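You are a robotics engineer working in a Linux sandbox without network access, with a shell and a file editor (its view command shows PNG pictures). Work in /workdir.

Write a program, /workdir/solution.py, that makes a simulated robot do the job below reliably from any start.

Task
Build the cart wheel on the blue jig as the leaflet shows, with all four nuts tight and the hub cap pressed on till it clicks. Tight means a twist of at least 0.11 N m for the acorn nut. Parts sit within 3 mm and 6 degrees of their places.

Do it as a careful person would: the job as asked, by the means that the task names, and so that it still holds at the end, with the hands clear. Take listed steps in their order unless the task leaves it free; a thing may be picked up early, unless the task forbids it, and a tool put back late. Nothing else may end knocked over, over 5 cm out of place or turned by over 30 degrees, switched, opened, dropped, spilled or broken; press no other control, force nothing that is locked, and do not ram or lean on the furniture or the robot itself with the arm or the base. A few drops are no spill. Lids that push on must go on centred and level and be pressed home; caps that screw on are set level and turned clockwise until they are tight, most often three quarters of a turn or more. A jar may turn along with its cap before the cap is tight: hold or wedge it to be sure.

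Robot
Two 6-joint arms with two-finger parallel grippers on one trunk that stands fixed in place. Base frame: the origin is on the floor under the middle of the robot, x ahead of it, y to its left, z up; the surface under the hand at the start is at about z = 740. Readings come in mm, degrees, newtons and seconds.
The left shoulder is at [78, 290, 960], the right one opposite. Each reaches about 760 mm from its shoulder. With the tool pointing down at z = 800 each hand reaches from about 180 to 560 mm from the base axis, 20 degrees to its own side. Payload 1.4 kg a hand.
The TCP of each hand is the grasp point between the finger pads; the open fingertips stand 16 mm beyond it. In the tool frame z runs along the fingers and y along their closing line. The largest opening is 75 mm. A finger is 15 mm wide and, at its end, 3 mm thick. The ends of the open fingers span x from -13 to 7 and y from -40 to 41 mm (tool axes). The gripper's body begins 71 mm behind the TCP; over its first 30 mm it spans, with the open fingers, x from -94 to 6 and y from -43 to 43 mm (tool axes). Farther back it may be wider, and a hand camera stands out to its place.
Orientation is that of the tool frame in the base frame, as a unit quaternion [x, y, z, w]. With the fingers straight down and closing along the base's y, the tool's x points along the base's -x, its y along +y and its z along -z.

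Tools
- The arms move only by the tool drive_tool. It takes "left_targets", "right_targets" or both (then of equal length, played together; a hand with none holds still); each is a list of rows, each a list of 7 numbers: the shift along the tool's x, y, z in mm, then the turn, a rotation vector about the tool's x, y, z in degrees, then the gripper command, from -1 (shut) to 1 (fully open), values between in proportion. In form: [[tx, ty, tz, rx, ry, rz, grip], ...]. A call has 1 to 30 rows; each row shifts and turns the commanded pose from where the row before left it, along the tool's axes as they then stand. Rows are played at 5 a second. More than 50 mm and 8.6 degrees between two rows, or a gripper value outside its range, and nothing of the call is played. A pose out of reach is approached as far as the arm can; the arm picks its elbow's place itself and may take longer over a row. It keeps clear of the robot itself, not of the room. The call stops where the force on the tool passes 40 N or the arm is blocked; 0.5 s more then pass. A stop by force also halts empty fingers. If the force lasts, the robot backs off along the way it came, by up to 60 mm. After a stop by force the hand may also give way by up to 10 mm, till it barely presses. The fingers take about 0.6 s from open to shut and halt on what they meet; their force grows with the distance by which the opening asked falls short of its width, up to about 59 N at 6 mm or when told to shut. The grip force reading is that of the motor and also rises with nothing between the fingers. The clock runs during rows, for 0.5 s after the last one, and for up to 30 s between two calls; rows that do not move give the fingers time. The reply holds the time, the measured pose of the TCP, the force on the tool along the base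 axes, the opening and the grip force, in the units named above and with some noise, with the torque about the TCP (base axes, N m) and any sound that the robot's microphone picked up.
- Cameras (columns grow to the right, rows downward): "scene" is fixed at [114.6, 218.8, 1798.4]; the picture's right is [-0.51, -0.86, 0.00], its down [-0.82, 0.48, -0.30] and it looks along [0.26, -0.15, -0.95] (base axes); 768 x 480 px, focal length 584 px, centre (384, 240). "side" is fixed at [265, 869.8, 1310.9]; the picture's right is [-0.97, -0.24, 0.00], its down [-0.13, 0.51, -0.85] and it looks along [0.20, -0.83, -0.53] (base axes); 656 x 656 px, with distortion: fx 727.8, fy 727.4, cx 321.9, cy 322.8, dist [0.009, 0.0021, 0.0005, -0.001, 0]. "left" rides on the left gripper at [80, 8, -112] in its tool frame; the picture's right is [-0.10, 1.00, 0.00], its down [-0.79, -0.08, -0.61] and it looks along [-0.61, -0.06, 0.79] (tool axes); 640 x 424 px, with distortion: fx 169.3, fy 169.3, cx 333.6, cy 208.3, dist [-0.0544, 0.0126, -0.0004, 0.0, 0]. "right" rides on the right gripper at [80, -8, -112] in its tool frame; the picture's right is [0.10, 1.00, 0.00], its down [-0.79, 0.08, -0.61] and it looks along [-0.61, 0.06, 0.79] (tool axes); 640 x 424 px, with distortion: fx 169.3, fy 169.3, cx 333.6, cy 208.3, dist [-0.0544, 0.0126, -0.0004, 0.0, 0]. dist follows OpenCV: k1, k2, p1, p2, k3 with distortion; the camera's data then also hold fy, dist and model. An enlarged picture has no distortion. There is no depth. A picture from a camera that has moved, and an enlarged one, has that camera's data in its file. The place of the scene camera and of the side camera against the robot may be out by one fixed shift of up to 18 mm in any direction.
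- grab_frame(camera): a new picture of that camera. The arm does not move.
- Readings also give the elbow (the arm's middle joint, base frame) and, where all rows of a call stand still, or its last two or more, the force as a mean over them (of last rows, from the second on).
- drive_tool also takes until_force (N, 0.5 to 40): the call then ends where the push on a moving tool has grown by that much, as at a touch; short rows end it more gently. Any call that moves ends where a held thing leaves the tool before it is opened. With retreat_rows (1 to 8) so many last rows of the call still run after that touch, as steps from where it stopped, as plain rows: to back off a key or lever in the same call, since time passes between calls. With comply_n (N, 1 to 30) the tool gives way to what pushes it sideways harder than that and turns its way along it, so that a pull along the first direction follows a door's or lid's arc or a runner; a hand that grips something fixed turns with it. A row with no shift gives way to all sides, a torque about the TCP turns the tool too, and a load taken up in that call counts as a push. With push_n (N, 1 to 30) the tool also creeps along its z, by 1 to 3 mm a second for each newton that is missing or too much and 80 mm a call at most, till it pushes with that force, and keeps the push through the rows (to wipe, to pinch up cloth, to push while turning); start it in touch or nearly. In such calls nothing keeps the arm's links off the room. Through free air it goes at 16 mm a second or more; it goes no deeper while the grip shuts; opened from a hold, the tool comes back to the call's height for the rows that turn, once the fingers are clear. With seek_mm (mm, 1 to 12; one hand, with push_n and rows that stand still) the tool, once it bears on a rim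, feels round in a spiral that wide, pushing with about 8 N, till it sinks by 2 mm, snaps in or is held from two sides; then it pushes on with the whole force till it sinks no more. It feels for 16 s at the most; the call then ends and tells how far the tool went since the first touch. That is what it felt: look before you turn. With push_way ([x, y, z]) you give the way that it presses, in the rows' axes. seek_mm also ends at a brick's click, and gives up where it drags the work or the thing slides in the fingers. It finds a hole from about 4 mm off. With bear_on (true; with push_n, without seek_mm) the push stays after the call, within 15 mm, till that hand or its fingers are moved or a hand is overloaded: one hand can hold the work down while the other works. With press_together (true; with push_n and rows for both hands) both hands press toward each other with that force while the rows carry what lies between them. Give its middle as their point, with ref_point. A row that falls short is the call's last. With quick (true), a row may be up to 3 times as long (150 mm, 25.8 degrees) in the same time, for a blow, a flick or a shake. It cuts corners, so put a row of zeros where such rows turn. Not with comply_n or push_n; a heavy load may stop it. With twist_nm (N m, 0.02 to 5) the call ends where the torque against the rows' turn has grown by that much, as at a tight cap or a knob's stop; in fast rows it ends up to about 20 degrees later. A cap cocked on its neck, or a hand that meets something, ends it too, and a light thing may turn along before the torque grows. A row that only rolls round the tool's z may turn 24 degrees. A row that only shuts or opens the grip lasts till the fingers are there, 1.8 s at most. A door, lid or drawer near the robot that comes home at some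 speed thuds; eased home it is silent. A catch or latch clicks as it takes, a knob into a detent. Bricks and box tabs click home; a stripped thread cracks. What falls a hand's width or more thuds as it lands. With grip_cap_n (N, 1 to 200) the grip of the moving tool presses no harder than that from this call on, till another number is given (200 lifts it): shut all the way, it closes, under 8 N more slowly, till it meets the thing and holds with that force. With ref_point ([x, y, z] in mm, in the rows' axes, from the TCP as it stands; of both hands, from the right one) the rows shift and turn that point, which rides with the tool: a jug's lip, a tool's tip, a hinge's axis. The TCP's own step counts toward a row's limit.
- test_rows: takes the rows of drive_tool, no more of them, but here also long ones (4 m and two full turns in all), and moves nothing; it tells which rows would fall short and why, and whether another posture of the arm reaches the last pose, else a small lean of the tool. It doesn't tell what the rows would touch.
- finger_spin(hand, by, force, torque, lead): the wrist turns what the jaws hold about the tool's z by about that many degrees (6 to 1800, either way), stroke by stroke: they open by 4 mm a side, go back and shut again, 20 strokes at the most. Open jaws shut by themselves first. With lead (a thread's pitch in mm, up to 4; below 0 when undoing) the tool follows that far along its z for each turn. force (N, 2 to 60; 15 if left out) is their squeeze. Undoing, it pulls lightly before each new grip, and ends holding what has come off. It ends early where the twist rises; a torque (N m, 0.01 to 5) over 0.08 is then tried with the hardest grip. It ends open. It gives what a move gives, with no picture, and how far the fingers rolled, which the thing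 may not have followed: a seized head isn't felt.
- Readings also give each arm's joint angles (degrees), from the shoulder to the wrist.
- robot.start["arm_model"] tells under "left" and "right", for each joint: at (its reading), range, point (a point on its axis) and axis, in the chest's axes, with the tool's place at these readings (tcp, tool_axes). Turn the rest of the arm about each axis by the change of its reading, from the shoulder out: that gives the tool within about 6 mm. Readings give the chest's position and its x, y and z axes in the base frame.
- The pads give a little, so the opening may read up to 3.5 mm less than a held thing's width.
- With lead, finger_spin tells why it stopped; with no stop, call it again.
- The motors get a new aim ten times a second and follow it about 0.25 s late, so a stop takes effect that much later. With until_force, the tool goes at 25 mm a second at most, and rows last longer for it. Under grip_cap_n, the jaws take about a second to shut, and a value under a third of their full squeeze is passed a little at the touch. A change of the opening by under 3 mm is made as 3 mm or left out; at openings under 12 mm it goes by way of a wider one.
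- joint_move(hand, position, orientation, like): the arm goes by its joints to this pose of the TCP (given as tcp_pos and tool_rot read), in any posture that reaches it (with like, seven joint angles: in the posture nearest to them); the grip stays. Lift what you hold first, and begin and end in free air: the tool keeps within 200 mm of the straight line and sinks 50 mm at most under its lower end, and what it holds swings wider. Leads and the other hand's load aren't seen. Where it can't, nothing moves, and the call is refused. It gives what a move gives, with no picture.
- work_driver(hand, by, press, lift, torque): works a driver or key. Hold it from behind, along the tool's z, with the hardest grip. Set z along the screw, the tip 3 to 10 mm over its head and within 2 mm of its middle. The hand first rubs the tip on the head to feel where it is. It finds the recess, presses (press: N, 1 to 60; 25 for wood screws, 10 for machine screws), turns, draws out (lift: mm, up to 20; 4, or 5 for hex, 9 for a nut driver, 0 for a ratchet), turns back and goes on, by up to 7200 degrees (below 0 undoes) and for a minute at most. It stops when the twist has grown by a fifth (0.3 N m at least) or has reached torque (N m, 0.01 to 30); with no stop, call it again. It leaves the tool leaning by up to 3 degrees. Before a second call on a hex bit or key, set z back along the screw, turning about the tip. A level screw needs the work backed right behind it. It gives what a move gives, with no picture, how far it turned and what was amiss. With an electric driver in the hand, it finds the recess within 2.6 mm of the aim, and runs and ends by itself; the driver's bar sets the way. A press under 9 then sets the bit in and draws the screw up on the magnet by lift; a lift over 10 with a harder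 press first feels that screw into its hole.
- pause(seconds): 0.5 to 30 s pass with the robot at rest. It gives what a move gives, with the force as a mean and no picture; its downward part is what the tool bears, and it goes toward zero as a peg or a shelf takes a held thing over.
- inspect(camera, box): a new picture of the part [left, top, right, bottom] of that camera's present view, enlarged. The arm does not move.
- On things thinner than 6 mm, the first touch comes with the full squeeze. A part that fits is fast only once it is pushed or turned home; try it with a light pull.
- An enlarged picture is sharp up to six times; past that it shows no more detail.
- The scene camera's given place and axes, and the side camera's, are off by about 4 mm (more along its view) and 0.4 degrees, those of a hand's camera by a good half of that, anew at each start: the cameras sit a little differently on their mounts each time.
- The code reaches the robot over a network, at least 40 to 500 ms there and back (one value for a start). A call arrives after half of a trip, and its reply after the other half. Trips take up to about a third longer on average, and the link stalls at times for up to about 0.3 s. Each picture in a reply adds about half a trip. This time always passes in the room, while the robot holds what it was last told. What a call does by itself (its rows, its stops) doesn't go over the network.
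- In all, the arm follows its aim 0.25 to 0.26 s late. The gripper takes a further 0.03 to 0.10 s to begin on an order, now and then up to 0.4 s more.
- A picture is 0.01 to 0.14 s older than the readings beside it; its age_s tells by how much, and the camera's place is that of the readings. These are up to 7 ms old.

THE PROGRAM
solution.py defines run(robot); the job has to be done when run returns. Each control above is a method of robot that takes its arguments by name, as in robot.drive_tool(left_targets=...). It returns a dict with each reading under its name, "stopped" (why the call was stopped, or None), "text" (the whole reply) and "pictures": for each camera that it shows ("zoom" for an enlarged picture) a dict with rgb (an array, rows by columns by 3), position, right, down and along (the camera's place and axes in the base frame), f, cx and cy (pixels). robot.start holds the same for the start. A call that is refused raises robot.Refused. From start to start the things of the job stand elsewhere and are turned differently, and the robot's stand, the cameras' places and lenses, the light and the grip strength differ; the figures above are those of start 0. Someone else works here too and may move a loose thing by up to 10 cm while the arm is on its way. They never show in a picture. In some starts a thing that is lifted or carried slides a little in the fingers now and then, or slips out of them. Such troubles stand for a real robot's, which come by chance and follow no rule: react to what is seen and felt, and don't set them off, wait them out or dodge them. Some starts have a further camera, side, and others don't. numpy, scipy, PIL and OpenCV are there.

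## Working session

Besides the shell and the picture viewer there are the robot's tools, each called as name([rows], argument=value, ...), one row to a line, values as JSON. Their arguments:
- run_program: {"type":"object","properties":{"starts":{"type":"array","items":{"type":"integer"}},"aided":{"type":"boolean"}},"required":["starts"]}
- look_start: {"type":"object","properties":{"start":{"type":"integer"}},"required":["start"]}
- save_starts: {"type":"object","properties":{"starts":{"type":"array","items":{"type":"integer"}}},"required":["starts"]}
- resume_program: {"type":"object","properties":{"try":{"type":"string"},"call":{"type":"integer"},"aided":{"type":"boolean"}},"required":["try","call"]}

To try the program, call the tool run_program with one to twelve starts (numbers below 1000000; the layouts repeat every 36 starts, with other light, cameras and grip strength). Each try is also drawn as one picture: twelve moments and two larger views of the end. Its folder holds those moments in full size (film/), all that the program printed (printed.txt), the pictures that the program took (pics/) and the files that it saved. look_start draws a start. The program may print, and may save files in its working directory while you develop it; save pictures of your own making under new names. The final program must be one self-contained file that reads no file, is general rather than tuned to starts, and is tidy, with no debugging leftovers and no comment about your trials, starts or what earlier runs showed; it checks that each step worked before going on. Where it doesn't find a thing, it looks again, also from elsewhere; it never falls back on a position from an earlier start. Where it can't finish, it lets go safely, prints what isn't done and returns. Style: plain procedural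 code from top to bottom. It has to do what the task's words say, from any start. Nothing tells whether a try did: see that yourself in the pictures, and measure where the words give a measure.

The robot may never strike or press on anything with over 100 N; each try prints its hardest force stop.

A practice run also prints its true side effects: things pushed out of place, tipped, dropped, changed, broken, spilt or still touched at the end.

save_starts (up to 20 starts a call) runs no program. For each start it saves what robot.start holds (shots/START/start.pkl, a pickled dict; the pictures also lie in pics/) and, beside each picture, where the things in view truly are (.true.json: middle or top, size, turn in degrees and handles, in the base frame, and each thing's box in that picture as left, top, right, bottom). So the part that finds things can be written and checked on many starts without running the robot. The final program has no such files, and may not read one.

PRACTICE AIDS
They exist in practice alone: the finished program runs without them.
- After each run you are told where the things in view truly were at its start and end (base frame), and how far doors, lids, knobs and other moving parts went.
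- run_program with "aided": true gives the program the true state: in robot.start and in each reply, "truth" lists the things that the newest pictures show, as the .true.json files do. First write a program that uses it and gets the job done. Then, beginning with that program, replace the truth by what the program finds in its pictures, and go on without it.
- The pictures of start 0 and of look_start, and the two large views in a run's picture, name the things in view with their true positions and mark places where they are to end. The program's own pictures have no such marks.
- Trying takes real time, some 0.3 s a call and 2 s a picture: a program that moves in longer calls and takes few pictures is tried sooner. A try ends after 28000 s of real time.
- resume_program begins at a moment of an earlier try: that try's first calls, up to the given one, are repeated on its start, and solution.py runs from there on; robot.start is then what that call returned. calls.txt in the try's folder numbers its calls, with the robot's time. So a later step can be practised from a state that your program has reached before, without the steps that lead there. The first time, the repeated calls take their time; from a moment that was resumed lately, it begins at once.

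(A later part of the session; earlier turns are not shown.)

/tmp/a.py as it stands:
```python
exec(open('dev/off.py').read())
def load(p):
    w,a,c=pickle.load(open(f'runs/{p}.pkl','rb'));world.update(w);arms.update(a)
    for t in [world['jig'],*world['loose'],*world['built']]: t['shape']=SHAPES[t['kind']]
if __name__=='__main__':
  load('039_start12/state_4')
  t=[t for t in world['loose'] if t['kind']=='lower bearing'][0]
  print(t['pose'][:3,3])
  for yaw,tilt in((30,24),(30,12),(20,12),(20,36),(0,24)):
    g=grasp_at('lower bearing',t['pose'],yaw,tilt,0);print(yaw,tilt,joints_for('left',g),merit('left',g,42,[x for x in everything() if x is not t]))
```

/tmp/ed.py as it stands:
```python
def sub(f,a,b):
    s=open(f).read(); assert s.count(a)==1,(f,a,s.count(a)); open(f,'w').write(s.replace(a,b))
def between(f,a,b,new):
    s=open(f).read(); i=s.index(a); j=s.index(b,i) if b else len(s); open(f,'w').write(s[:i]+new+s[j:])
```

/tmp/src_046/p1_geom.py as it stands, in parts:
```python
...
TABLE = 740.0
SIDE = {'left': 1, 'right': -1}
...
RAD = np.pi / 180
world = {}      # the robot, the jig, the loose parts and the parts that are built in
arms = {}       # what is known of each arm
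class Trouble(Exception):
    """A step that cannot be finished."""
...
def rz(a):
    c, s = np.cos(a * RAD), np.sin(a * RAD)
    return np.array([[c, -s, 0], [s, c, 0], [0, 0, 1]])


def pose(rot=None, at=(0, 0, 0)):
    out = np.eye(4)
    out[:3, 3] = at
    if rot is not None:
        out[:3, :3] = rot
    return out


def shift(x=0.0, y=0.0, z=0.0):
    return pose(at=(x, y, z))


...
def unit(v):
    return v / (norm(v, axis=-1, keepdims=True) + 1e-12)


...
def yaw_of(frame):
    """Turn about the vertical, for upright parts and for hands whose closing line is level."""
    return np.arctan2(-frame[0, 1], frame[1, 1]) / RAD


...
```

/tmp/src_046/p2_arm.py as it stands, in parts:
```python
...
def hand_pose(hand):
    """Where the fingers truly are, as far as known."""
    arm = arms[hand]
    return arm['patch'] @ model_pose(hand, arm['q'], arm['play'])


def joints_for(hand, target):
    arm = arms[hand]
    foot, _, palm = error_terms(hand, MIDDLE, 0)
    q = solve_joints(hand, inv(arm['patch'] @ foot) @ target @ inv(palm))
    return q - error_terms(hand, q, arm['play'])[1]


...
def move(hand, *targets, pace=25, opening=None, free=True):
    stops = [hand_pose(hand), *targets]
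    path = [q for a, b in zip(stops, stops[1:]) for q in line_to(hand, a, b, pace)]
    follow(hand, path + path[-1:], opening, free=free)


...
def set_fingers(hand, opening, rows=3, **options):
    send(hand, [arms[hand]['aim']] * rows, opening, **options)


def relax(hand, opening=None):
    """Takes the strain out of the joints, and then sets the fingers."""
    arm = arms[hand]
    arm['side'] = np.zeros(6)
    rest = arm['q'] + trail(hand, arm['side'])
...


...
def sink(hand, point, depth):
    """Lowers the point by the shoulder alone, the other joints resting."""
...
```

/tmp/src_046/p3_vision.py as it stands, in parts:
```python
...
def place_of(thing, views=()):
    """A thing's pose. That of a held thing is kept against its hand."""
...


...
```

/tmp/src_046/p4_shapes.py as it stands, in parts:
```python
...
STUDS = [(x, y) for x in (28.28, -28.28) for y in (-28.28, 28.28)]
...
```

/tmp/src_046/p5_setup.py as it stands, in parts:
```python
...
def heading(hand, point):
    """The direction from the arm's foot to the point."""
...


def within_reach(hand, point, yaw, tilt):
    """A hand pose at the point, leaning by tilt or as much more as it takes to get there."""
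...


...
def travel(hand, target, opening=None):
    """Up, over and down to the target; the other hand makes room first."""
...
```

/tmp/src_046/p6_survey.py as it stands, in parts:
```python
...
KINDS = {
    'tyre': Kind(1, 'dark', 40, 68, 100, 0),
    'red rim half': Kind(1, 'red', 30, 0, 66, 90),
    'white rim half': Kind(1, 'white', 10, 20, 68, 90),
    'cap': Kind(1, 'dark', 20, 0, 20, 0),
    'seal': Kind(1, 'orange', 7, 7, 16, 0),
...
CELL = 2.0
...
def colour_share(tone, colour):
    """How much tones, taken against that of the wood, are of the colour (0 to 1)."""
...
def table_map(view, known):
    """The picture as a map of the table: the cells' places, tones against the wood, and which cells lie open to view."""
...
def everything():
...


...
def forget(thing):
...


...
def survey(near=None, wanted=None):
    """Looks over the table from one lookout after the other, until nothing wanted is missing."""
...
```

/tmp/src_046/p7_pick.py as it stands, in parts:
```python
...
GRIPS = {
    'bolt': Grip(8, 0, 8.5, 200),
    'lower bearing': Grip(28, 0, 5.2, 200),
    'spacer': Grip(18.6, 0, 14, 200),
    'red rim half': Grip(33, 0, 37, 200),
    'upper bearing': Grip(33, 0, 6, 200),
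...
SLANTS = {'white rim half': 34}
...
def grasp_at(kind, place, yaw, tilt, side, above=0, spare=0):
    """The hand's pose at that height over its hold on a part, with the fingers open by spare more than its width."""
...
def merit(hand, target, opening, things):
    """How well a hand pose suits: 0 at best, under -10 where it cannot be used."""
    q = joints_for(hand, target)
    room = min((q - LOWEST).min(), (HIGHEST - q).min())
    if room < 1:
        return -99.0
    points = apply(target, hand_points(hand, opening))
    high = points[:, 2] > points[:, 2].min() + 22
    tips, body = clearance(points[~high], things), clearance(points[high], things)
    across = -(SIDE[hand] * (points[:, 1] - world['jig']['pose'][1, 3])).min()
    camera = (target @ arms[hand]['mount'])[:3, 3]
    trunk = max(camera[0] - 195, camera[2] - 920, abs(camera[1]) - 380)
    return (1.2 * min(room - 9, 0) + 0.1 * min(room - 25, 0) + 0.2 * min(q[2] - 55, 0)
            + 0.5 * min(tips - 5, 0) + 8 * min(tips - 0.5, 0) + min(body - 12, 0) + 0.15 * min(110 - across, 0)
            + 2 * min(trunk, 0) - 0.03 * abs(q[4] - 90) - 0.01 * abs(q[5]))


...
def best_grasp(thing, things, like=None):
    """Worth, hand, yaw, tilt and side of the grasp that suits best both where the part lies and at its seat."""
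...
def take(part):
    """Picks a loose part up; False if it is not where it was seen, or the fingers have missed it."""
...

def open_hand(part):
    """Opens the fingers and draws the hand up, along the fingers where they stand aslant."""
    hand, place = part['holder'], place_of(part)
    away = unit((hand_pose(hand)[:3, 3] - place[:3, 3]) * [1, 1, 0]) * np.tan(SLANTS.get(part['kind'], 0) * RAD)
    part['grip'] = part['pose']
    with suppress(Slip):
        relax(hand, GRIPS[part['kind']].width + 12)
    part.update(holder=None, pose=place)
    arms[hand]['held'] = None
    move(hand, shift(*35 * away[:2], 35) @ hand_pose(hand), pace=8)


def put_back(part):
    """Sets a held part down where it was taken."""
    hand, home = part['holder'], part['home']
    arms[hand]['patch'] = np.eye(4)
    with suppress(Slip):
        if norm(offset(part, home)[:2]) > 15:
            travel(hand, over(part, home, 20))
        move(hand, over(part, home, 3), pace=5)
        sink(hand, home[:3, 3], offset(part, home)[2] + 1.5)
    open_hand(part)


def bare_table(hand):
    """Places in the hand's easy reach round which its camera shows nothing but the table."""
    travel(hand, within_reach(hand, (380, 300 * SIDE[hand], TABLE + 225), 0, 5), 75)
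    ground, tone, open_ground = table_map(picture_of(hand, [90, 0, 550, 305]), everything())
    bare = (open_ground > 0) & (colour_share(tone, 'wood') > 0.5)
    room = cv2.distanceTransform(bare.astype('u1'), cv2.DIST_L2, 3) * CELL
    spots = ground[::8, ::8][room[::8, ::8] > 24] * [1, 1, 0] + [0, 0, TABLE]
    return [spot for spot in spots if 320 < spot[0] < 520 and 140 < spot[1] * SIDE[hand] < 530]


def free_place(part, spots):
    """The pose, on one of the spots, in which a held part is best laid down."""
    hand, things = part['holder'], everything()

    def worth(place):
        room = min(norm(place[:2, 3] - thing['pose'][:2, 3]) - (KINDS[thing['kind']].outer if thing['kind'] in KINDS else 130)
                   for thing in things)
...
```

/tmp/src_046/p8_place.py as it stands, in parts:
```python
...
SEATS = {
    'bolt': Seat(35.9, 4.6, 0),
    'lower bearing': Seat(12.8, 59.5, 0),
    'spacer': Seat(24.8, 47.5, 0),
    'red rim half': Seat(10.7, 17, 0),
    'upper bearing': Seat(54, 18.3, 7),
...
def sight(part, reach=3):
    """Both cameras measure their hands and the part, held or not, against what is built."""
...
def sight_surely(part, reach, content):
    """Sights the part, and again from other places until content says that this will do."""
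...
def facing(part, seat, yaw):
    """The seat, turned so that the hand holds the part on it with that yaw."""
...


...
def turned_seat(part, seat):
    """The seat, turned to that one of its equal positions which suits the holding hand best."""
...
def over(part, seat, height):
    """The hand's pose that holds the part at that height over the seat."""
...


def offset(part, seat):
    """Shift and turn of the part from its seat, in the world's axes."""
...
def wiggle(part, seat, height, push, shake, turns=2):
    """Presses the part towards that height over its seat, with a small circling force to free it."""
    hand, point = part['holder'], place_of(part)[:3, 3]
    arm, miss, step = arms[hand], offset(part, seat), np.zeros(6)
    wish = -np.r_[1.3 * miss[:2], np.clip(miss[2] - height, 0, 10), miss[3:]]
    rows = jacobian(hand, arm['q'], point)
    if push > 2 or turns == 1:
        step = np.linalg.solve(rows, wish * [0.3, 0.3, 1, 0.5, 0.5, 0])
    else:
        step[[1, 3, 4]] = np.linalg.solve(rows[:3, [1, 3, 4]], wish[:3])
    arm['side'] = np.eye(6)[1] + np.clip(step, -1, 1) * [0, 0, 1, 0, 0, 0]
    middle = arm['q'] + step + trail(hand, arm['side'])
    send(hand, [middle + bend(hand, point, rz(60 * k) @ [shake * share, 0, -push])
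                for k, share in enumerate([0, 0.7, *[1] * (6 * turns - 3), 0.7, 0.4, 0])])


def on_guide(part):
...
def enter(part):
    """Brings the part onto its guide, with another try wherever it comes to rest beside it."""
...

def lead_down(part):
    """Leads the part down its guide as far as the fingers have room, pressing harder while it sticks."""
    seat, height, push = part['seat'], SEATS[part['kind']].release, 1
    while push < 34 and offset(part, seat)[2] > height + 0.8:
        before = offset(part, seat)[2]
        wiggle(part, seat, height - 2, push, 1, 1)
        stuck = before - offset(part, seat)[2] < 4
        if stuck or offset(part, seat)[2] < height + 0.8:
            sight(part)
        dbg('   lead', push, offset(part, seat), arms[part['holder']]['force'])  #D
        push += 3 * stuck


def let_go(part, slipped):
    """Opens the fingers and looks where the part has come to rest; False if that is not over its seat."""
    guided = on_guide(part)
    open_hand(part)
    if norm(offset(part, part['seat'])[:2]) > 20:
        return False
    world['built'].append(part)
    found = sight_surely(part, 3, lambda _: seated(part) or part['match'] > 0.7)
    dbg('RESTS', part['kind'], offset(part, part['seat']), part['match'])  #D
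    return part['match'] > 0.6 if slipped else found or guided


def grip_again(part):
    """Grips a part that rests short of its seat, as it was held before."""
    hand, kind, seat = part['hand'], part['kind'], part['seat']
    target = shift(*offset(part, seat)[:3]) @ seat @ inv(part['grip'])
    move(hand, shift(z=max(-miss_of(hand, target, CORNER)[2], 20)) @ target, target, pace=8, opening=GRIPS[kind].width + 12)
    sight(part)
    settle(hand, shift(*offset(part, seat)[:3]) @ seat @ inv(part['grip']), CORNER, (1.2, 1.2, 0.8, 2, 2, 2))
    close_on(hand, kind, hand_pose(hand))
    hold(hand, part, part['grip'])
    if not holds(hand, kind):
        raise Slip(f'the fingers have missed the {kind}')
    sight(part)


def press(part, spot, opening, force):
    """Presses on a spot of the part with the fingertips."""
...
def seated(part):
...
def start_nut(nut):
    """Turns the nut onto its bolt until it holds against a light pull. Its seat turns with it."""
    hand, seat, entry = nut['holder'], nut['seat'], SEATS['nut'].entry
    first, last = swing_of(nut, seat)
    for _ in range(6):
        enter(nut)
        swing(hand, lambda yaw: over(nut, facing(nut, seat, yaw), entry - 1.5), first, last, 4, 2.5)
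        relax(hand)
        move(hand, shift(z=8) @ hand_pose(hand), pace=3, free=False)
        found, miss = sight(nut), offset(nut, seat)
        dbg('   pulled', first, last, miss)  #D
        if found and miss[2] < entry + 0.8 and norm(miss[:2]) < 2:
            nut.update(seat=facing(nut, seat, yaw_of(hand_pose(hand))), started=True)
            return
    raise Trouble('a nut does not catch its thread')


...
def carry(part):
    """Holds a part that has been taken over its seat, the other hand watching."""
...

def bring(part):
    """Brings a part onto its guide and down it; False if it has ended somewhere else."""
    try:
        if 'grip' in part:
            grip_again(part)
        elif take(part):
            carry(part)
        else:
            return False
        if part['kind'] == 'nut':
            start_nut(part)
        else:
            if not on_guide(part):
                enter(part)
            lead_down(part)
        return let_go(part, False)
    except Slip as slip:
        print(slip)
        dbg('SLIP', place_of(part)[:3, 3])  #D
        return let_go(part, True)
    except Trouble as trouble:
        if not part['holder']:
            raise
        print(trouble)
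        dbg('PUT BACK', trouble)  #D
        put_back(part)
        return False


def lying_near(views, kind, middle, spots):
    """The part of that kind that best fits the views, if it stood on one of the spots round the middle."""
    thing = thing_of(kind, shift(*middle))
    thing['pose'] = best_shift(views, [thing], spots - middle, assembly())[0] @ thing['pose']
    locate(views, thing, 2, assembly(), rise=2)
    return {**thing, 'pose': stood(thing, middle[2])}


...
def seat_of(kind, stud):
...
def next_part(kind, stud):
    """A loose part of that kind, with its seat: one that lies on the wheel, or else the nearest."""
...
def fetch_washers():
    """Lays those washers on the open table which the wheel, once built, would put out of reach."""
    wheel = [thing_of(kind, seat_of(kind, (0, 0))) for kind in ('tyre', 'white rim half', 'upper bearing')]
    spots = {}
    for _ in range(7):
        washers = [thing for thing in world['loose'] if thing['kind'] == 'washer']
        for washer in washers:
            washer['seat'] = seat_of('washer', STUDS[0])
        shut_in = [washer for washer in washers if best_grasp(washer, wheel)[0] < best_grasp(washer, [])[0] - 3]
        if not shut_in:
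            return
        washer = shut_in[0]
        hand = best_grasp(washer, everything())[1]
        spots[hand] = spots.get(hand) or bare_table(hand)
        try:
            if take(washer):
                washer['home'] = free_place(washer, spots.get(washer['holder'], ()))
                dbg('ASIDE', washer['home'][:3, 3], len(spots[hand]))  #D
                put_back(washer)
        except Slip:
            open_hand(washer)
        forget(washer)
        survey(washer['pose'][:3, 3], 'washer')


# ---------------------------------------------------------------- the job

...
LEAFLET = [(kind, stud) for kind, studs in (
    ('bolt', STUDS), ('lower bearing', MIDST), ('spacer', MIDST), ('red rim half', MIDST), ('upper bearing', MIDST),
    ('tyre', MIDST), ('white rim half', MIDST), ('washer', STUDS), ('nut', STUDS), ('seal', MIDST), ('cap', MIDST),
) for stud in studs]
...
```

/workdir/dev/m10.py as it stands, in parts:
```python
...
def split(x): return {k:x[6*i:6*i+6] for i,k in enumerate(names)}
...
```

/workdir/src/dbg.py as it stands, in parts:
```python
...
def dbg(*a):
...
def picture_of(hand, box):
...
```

View /workdir/v/a.png

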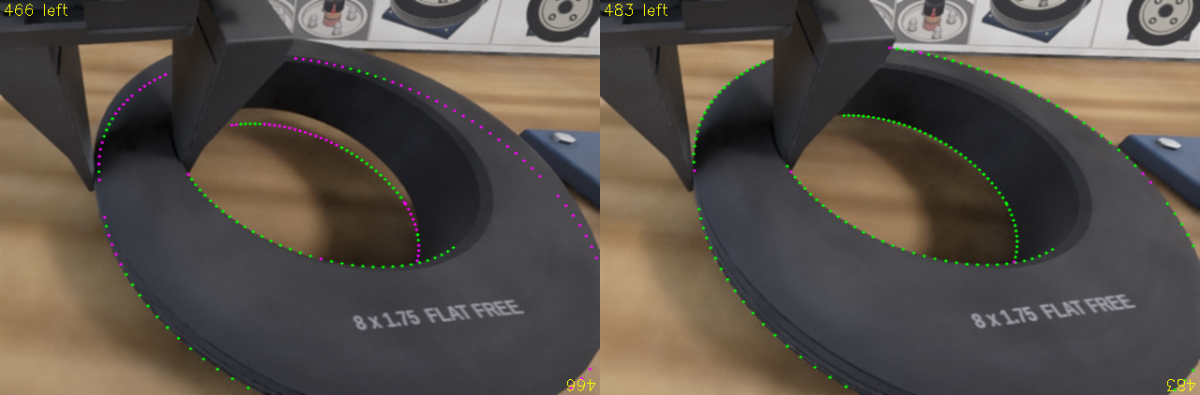

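```bash
cd /workdir; cat > /tmp/p.py <<'E'
exec(open('/tmp/ed.py').read())
P7,P8='src/p7_pick.py','src/p8_place.py'
sub(P7,"0.2 * min(q[2] - 55, 0)\n            + 0.5","0.2 * min(q[2] - 55, 0) + 0.05 * min(q[2] - 68, 0)\n            + 0.5")
between(P7,"def open_hand(part):",None,'''def open_hand(part):
    """Opens the fingers and draws the hand up, along the fingers where they stand aslant."""
    hand, place = part['holder'], place_of(part)
    away = unit((hand_pose(hand)[:3, 3] - place[:3, 3]) * [1, 1, 0]) * np.tan(SLANTS.get(part['kind'], 0) * RAD)
    part.update(holder=None, grip=part['pose'], pose=place)
    arms[hand]['held'] = None
    set_fingers(hand, GRIPS[part['kind']].width + 12)
    move(hand, shift(*35 * away[:2], 35) @ hand_pose(hand), pace=8)


def bare_table(hand):
    """Places in the hand's easy reach round which its camera shows nothing but the table."""
    travel(hand, within_reach(hand, (380, 300 * SIDE[hand], TABLE + 225), 0, 5))
    ground, tone, open_ground = table_map(picture_of(hand, [90, 0, 550, 305]), everything())
    bare = (open_ground > 0) & (colour_share(tone, 'wood') > 0.5)
    room = cv2.distanceTransform(bare.astype('u1'), cv2.DIST_L2, 3) * CELL
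    spots = ground[::8, ::8][room[::8, ::8] > 24] * [1, 1, 0] + [0, 0, TABLE]
    return [spot for spot in spots if 320 < spot[0] < 520 and 140 < spot[1] * SIDE[hand] < 530]


def find_new_home(washer):
    """Chooses a free place on the open table for a held washer, and how the hand is to lean there."""
    hand = washer['holder']
    spots, things = bare_table(hand), everything()

    def worth(place):
        room = min(norm(place[:2, 3] - thing['pose'][:2, 3]) - (KINDS[thing['kind']].outer if thing['kind'] in KINDS else 130)
                   for thing in things)
        return merit(hand, over(washer, place, 0), 33, things) + min(room - 40, 0)
    if spots:
        washer['pose'] = inv(grasp_at('washer', np.eye(4), 0, 36, 0))
        washer['home'] = max((pose(rz(heading(hand, spot)), spot) for spot in spots), key=worth)
    dbg('ASIDE', washer['home'][:3, 3], len(spots))  #D


def put_back(part):
    """Sets a held part down where it was taken, but a washer on the open table."""
    hand = part['holder']
    arms[hand]['patch'] = np.eye(4)
    with suppress(Slip):
        if part['kind'] == 'washer':
            find_new_home(part)
        home = part['home']
        if norm(offset(part, home)[:2]) > 15:
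            travel(hand, over(part, home, 20))
        move(hand, over(part, home, 3), pace=5)
        sink(hand, home[:3, 3], offset(part, home)[2] + 1.5)
    open_hand(part)
''')
sub(P8,"    arm['side'] = np.eye(6)[1] + np.clip(step","    step /= max(abs(step).max() / 4, 1)\n    arm['side'] = np.eye(6)[1] + np.clip(step")
between(P8,"def lead_down(part):","def grip_again",'''def lead_down(part):
    """Leads the part down its guide as far as the fingers have room, pressing harder while it sticks."""
    seat, height, push = part['seat'], SEATS[part['kind']].release, 1
    while push < 34 and on_guide(part) and offset(part, seat)[2] > height + 0.8:
        before = offset(part, seat)[2]
        wiggle(part, seat, height - 2, push, 1, 1)
        stuck = before - offset(part, seat)[2] < 4
        if stuck or not on_guide(part) or offset(part, seat)[2] < height + 0.8:
            sight(part)
        dbg('   lead', push, offset(part, seat), arms[part['holder']]['force'])  #D
        push += 3 * stuck


def set_in(part):
    """Brings the part down its guide, and again if it comes up when the strain is taken out of the arm."""
    for _ in range(4):
        if not on_guide(part):
            enter(part)
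        lead_down(part)
        low = offset(part, part['seat'])[:3]
        relax(part['holder'])
        if norm(offset(part, part['seat'])[:3] - low) > 2:
            dbg('   JUMP', offset(part, part['seat'])[:3] - low, arms[part['holder']]['q'][2])  #D
            sight(part)
        if on_guide(part) and offset(part, part['seat'])[2] < low[2] + 2:
            return
        dbg('   AGAIN', offset(part, part['seat']))  #D
    raise Trouble(f"the {part['kind']} does not stay in its place")


def let_go(part, least_match):
    """Opens the fingers and looks where the part has come to rest; False if it is not seen over its seat."""
    open_hand(part)
    if norm(offset(part, part['seat'])[:2]) > 20:
        return False
    world['built'].append(part)
    sight_surely(part, 3, lambda _: seated(part) or part['match'] > 0.7)
    dbg('RESTS', part['kind'], offset(part, part['seat']), part['match'])  #D
    return part['match'] > least_match


''')
sub(P8,"""            nut.update(seat=facing(nut, seat, yaw_of(hand_pose(hand))), started=True)
""","""            nut.update(seat=facing(nut, seat, yaw_of(hand_pose(hand))), started=True)
            relax(hand)
""")
between(P8,"def bring(part):","def lying_near",'''def held_flat(part):
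    """Whether the hand leans so far that its camera would lose a washer behind the wheel's rim."""
    return part['kind'] == 'washer' and abs(hand_pose(part['holder'])[2, 2]) < np.cos(45 * RAD)


def bring(part):
    """Brings a part onto its guide and down it; False if it has ended somewhere else."""
    try:
        if 'grip' in part:
            grip_again(part)
        elif not take(part):
            return False
        elif held_flat(part):
            put_back(part)
            return False
        else:
            carry(part)
        (start_nut if part['kind'] == 'nut' else set_in)(part)
        return let_go(part, 0.4)
    except Slip as slip:
        print(slip)
        dbg('SLIP', place_of(part)[:3, 3])  #D
        return let_go(part, 0.6)
    except Trouble as trouble:
        if not part['holder']:
            raise
        print(trouble)
        dbg('PUT BACK', trouble)  #D
        put_back(part)
        return False


''')
between(P8,"    spots = {}\n    for _ in range(7)","# ---------------------------------------------------------------- the job",'''    for _ in range(7):
        washers = [thing for thing in world['loose'] if thing['kind'] == 'washer']
        for washer in washers:
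            washer['seat'] = seat_of('washer', STUDS[0])
        shut_in = [washer for washer in washers if best_grasp(washer, wheel)[0] < best_grasp(washer, [])[0] - 3]
        if not shut_in:
            return
        washer = shut_in[0]
        try:
            if take(washer):
                put_back(washer)
        except Slip:
            open_hand(washer)
        forget(washer)
        survey(washer['pose'][:3, 3], 'washer')


''')
E
python /tmp/p.py; cat src/p6_survey.py; grep -n "def sight_surely" -A12 src/p8_place.py | head -5
```

```text
# ---------------------------------------------------------------- finding the parts

# how many there are, their colour, the height of their face, their radii, their turn of symmetry
Kind = namedtuple('Kind', 'count colour face inner outer symmetry')
KINDS = {
    'tyre': Kind(1, 'dark', 40, 68, 100, 0),
    'red rim half': Kind(1, 'red', 30, 0, 66, 90),
    'white rim half': Kind(1, 'white', 10, 20, 68, 90),
    'cap': Kind(1, 'dark', 20, 0, 20, 0),
    'seal': Kind(1, 'orange', 7, 7, 16, 0),
    'lower bearing': Kind(1, 'metal', 10, 6, 16, 0),
    'upper bearing': Kind(1, 'metal', 10, 6, 16, 0),
    'spacer': Kind(1, 'yellow', 16, 0, 10, 0),
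    'washer': Kind(4, 'yellow', 2, 0, 9, 0),
    'nut': Kind(4, 'metal', 12, 0, 7, 60),
    'bolt': Kind(4, 'metal', 10, 0, 7, 60),
}
LOOKOUTS = [(410, 230, 5), (410, 420, 5), (410, 50, 8), (540, 380, 22), (540, 170, 22), (330, 330, 0), (330, 110, 0),
            (480, 520, 15), (520, 20, 25)]
CELL = 2.0
RIDGE = 17.0    # height of the narrow rail that the washers lie on


def tones(rgb):
    """Brightness, redness and blueness, all as logarithms."""
    r, g, b = np.moveaxis(np.log(rgb.astype('f4') + 10), -1, 0)
    return np.stack([(r + g + b) / 3, r - g, b - g], -1)


def colour_share(tone, colour):
    """How much tones, taken against that of the wood, are of the colour (0 to 1)."""
    def above(value, level, width):
        return np.clip((value - level) / width + 0.5, 0, 1)
    light, red, blue = np.moveaxis(tone, -1, 0)
    grey = above(blue - red, 0.3, 0.2)
    return {'dark': grey * above(-light, 0.35, 0.3),
            'white': grey * above(light, 0.1, 0.2),
            'metal': np.maximum(grey, above(-light, 0.8, 0.3)),
            'red': above(red, 0.25, 0.2) * above(blue, 0.1, 0.2),
            'orange': above(red, 0.15, 0.12) * above(-blue, 0.05, 0.15),
            'yellow': above(-blue, 0.2, 0.16),
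            'wood': above(-abs(blue), -0.22, 0.1) * above(-abs(red), -0.14, 0.08)}[colour]


def wood_tone(view):
    tone = tones(view['rgb'][::4, ::4]).reshape(-1, 3)
    warm = (tone[:, 1] > 0.08) & (tone[:, 1] < 0.45) & (tone[:, 2] < -0.15)
    return np.median(tone[warm] if warm.sum() > 200 else tone, axis=0)


def silhouette_mask(view, things):
    """The parts of the picture that these things, the fingers and the palm cover."""
    mask = np.zeros(view['rgb'].shape[:2], 'u1')
    bodies = [apply(view['pose'], p) for part in FINGER for p in both_fingers(part, view['width'])]
    bodies.append(apply(view['pose'], PALM * [1, 1, 0] + [0, 0, -71]))
    for thing in things:
        if thing['kind'] == 'jig':
            bodies.append(apply(thing['pose'], np.vstack([PLATE, corners(4, 172, 0.0), corners(4, 80, 60.0)])))
        for x, y, _, outer, low, high in thing['shape']['tubes']:
            bodies.append(apply(thing['pose'], np.vstack([corners(16, 2 * outer + 5, z) for z in (low, high)]) + [x, y, 0]))
    for body in bodies:
        seen = apply(inv(eye_of(view)), body)
        if seen[:, 2].min() > 10:
            cv2.fillConvexPoly(mask, cv2.convexHull(pixels(view, seen).astype('i4')), 1)
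    return cv2.dilate(mask, np.ones((3, 3)))


def table_map(view, known):
    """The picture as a map of the table: the cells' places, tones against the wood, and which cells lie open to view."""
    eye, cells = eye_of(view), np.arange(-380, 380, CELL)
    ground = np.stack(np.meshgrid(cells + eye[0, 3] + 80, cells + eye[1, 3], [TABLE + 10], indexing='ij'), -1)[:, :, 0]
    spots = pixels(view, apply(inv(eye), ground))
    tone = sample(tones(cv2.GaussianBlur(view['rgb'], (0, 0), 0.7)), spots) - wood_tone(view)
    wood = (colour_share(tone, 'wood') > 0.5) & (tone[..., 0] > -0.55) & in_picture(view, spots)
    _, labels, stats, _ = cv2.connectedComponentsWithStats(cv2.morphologyEx(wood.astype('u1'), cv2.MORPH_OPEN, np.ones((7, 7))))
    table = np.zeros(wood.shape, 'u1')
    if len(stats) > 1:
        cv2.fillConvexPoly(table, cv2.convexHull(cv2.findNonZero((labels == 1 + stats[1:, 4].argmax()).astype('u1'))), 1)
    return ground, tone, table * (sample(silhouette_mask(view, known), spots) == 0).astype('f4')


def on_ray(view, point, height):
    """Where the ray from the view's eye to the point is at that height over the table."""
    eye = eye_of(view)[:3, 3]
    return eye + (point - eye) * (eye[2] - TABLE - height) / (eye[2] - point[2])


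def find_rail():
    """The row in which the washers lie, as a frame with its y along the row."""
    row = [thing['pose'][:3, 3] for thing in world['loose'] if thing['kind'] == 'washer']
    rails = [pose(rz(wrap(np.arctan2(a[0] - b[0], b[1] - a[1]) / RAD, 180)), a) for a, b in itertools.combinations(row, 2)]
    world['rail'] = min(rails, key=lambda rail: np.minimum(abs(apply(inv(rail), row)[:, 0]), 10).sum(), default=None)


def by_rail(point, distance):
    return world['rail'] is None or (abs(apply(inv(world['rail']), point)[:2]) < [distance, 150]).all()


def standing_at(view, spot, kind):
    """Where a part stands whose face the view shows in line with the spot."""
    face = KINDS[kind].face
    foot = RIDGE if kind == 'washer' and by_rail(on_ray(view, spot, RIDGE + face), 12) else 0
    return on_ray(view, spot, foot + face) - [0, 0, face]


def candidates(view, kind, known):
    """Places on the table where the picture has the kind's colour in about its size, best first."""
    _, colour, face, inner, outer, _ = KINDS[kind]
    ground, tone, open_ground = table_map(view, known)
    radius = np.hypot(*np.meshgrid(*[np.arange(-int(outer / CELL) - 14, int(outer / CELL) + 15) * CELL] * 2))
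    body, around = (radius >= inner) & (radius <= outer), (radius >= outer + 9) & (radius <= outer + 22)

    def mean(values, area, least):
        kernel = (area / area.sum()).astype('f4')
        return (cv2.filter2D((values * open_ground).astype('f4'), -1, kernel)
                / np.maximum(cv2.filter2D(open_ground, -1, kernel), least))
    share = colour_share(tone, colour)
    if colour == 'metal':
        usual = cv2.medianBlur(np.clip(128 + 64 * tone, 0, 255).astype('u1'), 2 * int(outer) + 1) / 64 - 2
        share = np.clip(norm((tone - usual) * [1, 2, 2], axis=-1) / 0.3 - 0.3, 0, 1)
    score = mean(share, body, 0.9) - 1.5 * mean(share, around, 0.5)
    score *= (mean(colour_share(tone, 'wood'), around, 0.3) > 0.55) & (norm(ground - ground.mean((0, 1)), axis=-1) < 260)
    score *= (ground[..., 0] > 270) & (abs(ground[..., 1]) < 630)
    peaks = (score > (0.2 if outer < 12 else 0.35)) & (score == cv2.dilate(score, np.ones((11, 11))))
    best = sorted(np.argwhere(peaks), key=lambda at: -score[at[0], at[1]])[:9]
    return [standing_at(view, ground[i, j], kind) + [0, 0, face] for i, j in best]


def locate(views, thing, reach, screens=(), turn=None, rise=6):
    """Corrects the pose of an upright thing, which lies within reach, rise and turn of where it is thought to be."""
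    size, symmetry = KINDS[thing['kind']].outer, KINDS[thing['kind']].symmetry
    turn = symmetry / 2 if turn is None else turn
    start, eye = thing['pose'], eye_of(views[0])
    ray = unit(start[:3, 3] - eye[:3, 3])
    depth = apply(inv(eye), start[:3, 3])[2]
    step, far = max(2.2 * depth / views[0]['f'], reach / 28), np.hypot(reach, rise)
    shifts = across_grid(views[0], start[:3, 3], far, step)[:, None] + grid((ray, far, step * depth / (size + 5)))
    slack = min(step * depth / (size + 5) / 2, far)
    shifts = shifts[(norm(shifts[..., :2], axis=-1) < reach + slack) & (abs(shifts[..., 2]) < rise + slack)]
    trials = []
    for yaw in np.arange(-turn, turn + 0.1, 4 if size > 50 else 10) if symmetry else [0]:
        thing['pose'] = start @ pose(rz(yaw))
        step_by, score = best_shift(views, [thing], shifts, screens)
        trials.append((score, step_by @ thing['pose']))
    thing['pose'] = max(trials, key=lambda trial: trial[0])[1]
    fit(views, [thing], [(thing, [3, 3, rise / 2, 0.7, 0.7, 6 if symmetry else 0])], screens, reaches=(7, 4, 3, 3, 2, 2))
    return thing['match']


def identify(hand, spot, like):
    """The part that best explains a picture of the spot, of those that look somewhat like that kind; and by how much."""
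    like = KINDS[like]
    view, trials = look(hand, spot, 3.4 * like.outer + 30), [{'kind': None, 'match': 0}]
    for kind, own in KINDS.items():
        similar = own.colour == like.colour or {own.colour, like.colour} == {'orange', 'yellow'}
        if view and similar and 0.35 < own.outer / like.outer < 2.8:
            foot = standing_at(view, spot, kind)
            thing = thing_of(kind, shift(*foot))
            locate([view], thing, 8 + own.outer / 5, everything(), rise=8)
            trials.append({**thing, 'pose': stood(thing, foot[2])})
    dbg('identify', spot, [(t['kind'], round(t['match'], 2), t['count']) for t in trials[1:]])  #D
    best = max(trials, key=lambda thing: thing['match'])
    return best, best['match'] - max((thing['match'] for thing in trials if thing['kind'] != best['kind']), default=0)


def everything():
    return [world['jig'], *world['built'], *world['loose']]


def missing():
    have = [thing['kind'] for thing in everything()] + [arm['held']['kind'] for arm in arms.values() if arm['held']]
    return [kind for kind in KINDS if have.count(kind) < KINDS[kind].count]


def is_new(spot):
    return all(norm(spot[:2] - thing['pose'][:2, 3]) > 14 for thing in world['loose'])


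def stood(thing, level):
    """The pose of a thing that has been measured, set upright on that level."""
    return pose(rz(yaw_of(thing['pose'])), (*thing['pose'][:2, 3], level))


def note(thing):
    if thing['kind'] in missing() and is_new(thing['pose'][:3, 3]):
        world['loose'].append(thing)


def forget(thing):
    for things in ('loose', 'built'):
        world[things] = [other for other in world[things] if other is not thing]


def scan(hand, checked):
    """Adds the missing parts that the hand's camera sees from where it is. Doubtful ones get a closer look."""
    view, tried, doubts = picture_of(hand, [90, 0, 550, 305]), [], []
    for kind, (_, colour, _, _, outer, _) in KINDS.items():
        for spot in candidates(view, kind, everything()) if kind in missing() else []:
            untried = all(norm(spot[:2] - at) > 14 or was != (colour, outer) for at, was in tried)
            if kind in missing() and is_new(spot) and untried:
                tried.append((spot[:2], (colour, outer)))
                thing, margin = identify(hand, spot, kind)
                if thing['match'] > (0.62 if outer < 50 else 0.5) and margin > 0.1:
                    note(thing)
                elif thing['match'] > 0.38:
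                    doubts.append((thing['match'], spot, kind))
    for _, spot, kind in sorted(doubts, key=lambda doubt: -doubt[0]):
        above = np.array([spot[0] - 10, spot[1], TABLE + 95])
        target = within_reach(hand, above, heading(hand, above), 18)
        if kind in missing() and is_new(spot) and merit(hand, target, 75, everything()) > -30:
            if sum(norm(spot[:2] - at) < 14 for at in checked) < 2:
                checked.append(spot[:2])
                travel(hand, target, 75)
                thing, _ = identify(hand, spot, kind)
                if thing['match'] > 0.55:
                    note(thing)


def survey(near=None, wanted=None):
    """Looks over the table from one lookout after the other, until nothing wanted is missing."""
    spots = [(hand, np.array([x, y * SIDE[hand], TABLE + 225]), tilt) for x, y, tilt in LOOKOUTS for hand in SIDE]
    if near is not None:
        spots.sort(key=lambda spot: norm(spot[1][:2] - near[:2]))
    checked = []
    for hand, spot, tilt in spots:
        if not any(kind == wanted or wanted is None for kind in missing()):
            return
        travel(hand, within_reach(hand, spot, 0, tilt), 75)
        scan(hand, checked)
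89:def sight_surely(part, reach, content):
90-    """Sights the part, and again from other places until content says that this will do."""
91-    found = sight(part, reach)
92-    for place in (*WATCHES[1:], WATCHES[0]):
93-        if found and content(part):
```

```bash
cd /workdir; cat > /tmp/t.py <<'E'
exec(open('/tmp/a.py').read().split("if __name__")[0])
dbg=lambda *a:None
for r in (0,2,4,10,11,14,16,18,3,6,7,8):
    out=[]
    for i in range(20):
        if not os.path.exists(f'runs/046_start{r}/state_{i}.pkl'): break
        load(f'046_start{r}/state_{i}')
        kind,stud=LEAFLET[i]
        p=next_part(kind,stud)
        w,h,yaw,tilt,side=best_grasp(p,everything())
        g=grasp_at(kind,p['pose'],yaw,tilt,side);q=joints_for(h,g)
        p['holder']=h;p['pose']=inv(g)@p['pose'];s=turned_seat(p,p['seat']);q2=joints_for(h,over(p,s,SEATS[kind].release))
        out.append(f"{kind[:3]}{tilt}:{q[2]:.0f}/{q2[2]:.0f}")
    print(r,*out)
E
time python /tmp/t.py
```

```text
0 bol30:137/69 bol36:122/91 bol18:87/67 bol24:109/63 low24:137/75 spa36:83/95 red24:127/61
2 bol30:141/63 bol24:118/63 bol24:122/73 bol18:89/74 low24:92/70 spa36:92/91 red30:142/71 upp24:131/67 tyr12:110/67 whi0:124/112 was42:118/71 was42:78/79 was36:61/89 was36:56/102 nut48:145/56 nut42:143/67 nut24:106/57 nut30:95/71 sea24:139/56 cap42:62/92
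4 bol30:142/71 bol36:139/64 bol18:109/64 bol18:97/80 low24:143/77 spa18:100/64 red30:140/70 upp24:81/74 tyr12:117/69 whi0:117/92 was30:74/69 was42:87/100 was36:73/97 was36:65/107 nut48:142/62 nut42:123/65 nut24:96/55 nut30:88/69 sea30:132/69 cap48:66/99
10 bol30:124/66 bol24:118/67 bol18:89/68 bol18:96/77 low24:128/73 spa18:69/59 red24:127/62 upp24:114/70 tyr12:107/67 whi0:116/89 was42:62/83 was42:60/96 was48:67/81 was48:61/118 nut42:144/56 nut36:140/55 nut18:116/55 nut24:94/61 sea24:145/60 cap30:83/73
11 bol30:118/63 bol24:104/63 bol18:112/62 bol18:91/74 low24:138/70 spa36:81/91 red30:129/68 upp24:95/67 tyr12:111/69 whi0:119/93 was30:94/60 was42:59/80 was48:68/72 was42:57/109 nut30:138/49 nut42:135/62 nut24:115/57 nut30:102/69 sea30:136/68 cap30:69/68
14 bol30:138/68 bol24:116/65 bol18:111/64 bol30:105/97 low24:126/73 spa36:78/94 red36:135/70 upp24:96/70 tyr12:106/67 whi0:107/77 was30:55/64 was42:72/86 was42:66/100 was36:58/104 nut36:140/49 nut48:142/62 nut36:124/59 nut36:70/68 sea30:156/54 cap36:125/69
16 bol36:131/73 bol24:109/70 bol18:109/65 bol24:92/89 low24:141/76 spa18:96/62 red30:130/64 upp24:113/73 tyr12:109/67 whi0:97/108 was54:51/100 was54:54/106 was48:45/85 was54:36/125
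18 bol30:118/70 bol36:140/68 bol18:120/66 bol18:101/73 low24:128/69 spa36:98/90 red30:139/72 upp24:108/66 tyr12:108/68 whi0:112/113 was42:69/79 was42:73/80 was36:62/91 was36:57/101 nut30:153/49 nut42:132/65 nut24:98/60 nut30:105/73 sea30:144/72 cap30:88/71
3 bol24:137/55 bol42:133/107 bol24:100/63 bol12:103/77 low24:107/85 spa36:89/103 red36:143/70 upp18:98/72 tyr12:119/69 whi0:72/100 was48:56/104 was48:59/105 was48:57/87 was48:58/126 nut36:132/48 nut48:136/60 nut36:123/56 nut36:113/67 sea30:148/55 cap36:96/68
6 bol36:120/72 bol36:128/55 bol24:121/73 bol30:119/95 low24:131/70 spa18:86/55 red30:125/63 upp24:110/68 tyr12:112/67 whi0:95/108 was42:55/82 was42:55/82 was48:61/76 was48:58/116 nut36:137/47 nut42:139/52 nut30:109/55 nut36:118/75 sea30:145/61 cap36:63/74
7 bol36:113/80 bol36:140/66 bol18:129/66 bol18:111/80 low24:144/77 spa36:77/97 red30:131/71 upp24:124/74 tyr12:118/68 whi0:111/93 was42:58/87 was42:62/95 was36:57/97 was36:57/108 nut30:138/48 nut36:150/52 nut24:124/59 nut30:93/71 sea30:145/70 cap30:118/69
8 bol36:112/80 bol36:141/67 bol18:85/66 bol18:97/71 low24:128/67 spa36:112/89 red30:134/69 upp24:115/64 tyr12:100/68 whi0:93/113 was48:56/88 was42:59/92 was48:61/68 was48:60/114 nut30:143/50 nut36:142/53 nut24:118/60 nut30:87/71 sea24:144/57 cap30:105/70
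real	2m44.521s
user	2m44.544s
sys	0m0.072s
```

```bash
cd /workdir; python dev/wstat.py nut 046 | cut -c1-250; python dev/wstat.py cap 046| cut -c1-250;  python dev/wstat.py bolt 046| cut -c1-250; grep -h " plan " runs/046_start*/log.txt | sed 's/np.float64//g; s/np.int64//g' | awk '{print $4,$5}' | sort | uniq -c; python dev/lint.py | grep -E "undefined|unused globals"
```

```text
(18, '') 4 enter [1, 1, 1, 1] lead [0, 0, 0, 0] closes [] []
(24, '') 7 enter [1, 2, 1, 1, 1, 1, 1] lead [0, 0, 0, 0, 0, 0, 0] closes [] []
(30, '') 7 enter [1, 1, 1, 1, 1, 1, 1] lead [0, 0, 0, 0, 0, 0, 0] closes [] []
(36, '') 15 enter [1, 2, 1, 1, 1, 1, 1, 2, 2, 1, 1, 1, 1, 2, 4] lead [0, 0, 0, 0, 0, 0, 0, 0, 0, 0, 0, 0, 0, 0, 0] closes [] []
(42, '') 4 enter [1, 3, 1, 1] lead [0, 0, 0, 0] closes [] []
(48, '') 3 enter [1, 1, 1] lead [0, 0, 0] closes [] []
(24, '') 4 enter [1, 2, 2, 2] lead [1, 1, 1, 1] closes [] []
(30, '') 3 enter [2, 2, 2] lead [1, 1, 1] closes [] []
(36, '') 1 enter [1] lead [1] closes [] []
(42, '') 1 enter [2] lead [1] closes [] []
(48, '') 1 enter [1] lead [1] closes [] []
(18, '') 20 enter [2, 2, 2, 1, 1, 2, 1, 2, 2, 2, 2, 2, 1, 2, 2, 1, 2, 2, 2, 1] lead [0, 0, 0, 1, 1, 0, 1, 0, 0, 0, 0, 0, 1, 0, 3, 0, 0, 0, 4, 1] closes [] []
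(24, '') 14 enter [2, 2, 2, 7, 1, 2, 2, 2, 2, 1, 2, 2, 7, 1] lead [0, 0, 0, 0, 1, 0, 0, 0, 0, 1, 0, 0, 0, 0] closes [] []
(30, '') 10 enter [1, 2, 5, 2, 2, 2, 2, 2, 2, 2] lead [1, 0, 0, 0, 0, 0, 0, 0, 0, 0] closes [] []
(36, '') 4 enter [3, 2, 2, 2] lead [0, 0, 0, 0] closes [] []
     14 'left', 18,
      3 'left', 24,
      8 'left', 42,
      2 'right', 18,
      4 'right', 24,
      1 'right', 30,
      5 'right', 42,
      2 'right', 48,
      1 'right', 54,
unused globals {'checkpoint', 'os', 'run'}
```

```bash
cd /workdir; ./st 20
```

```text
(no output)
```

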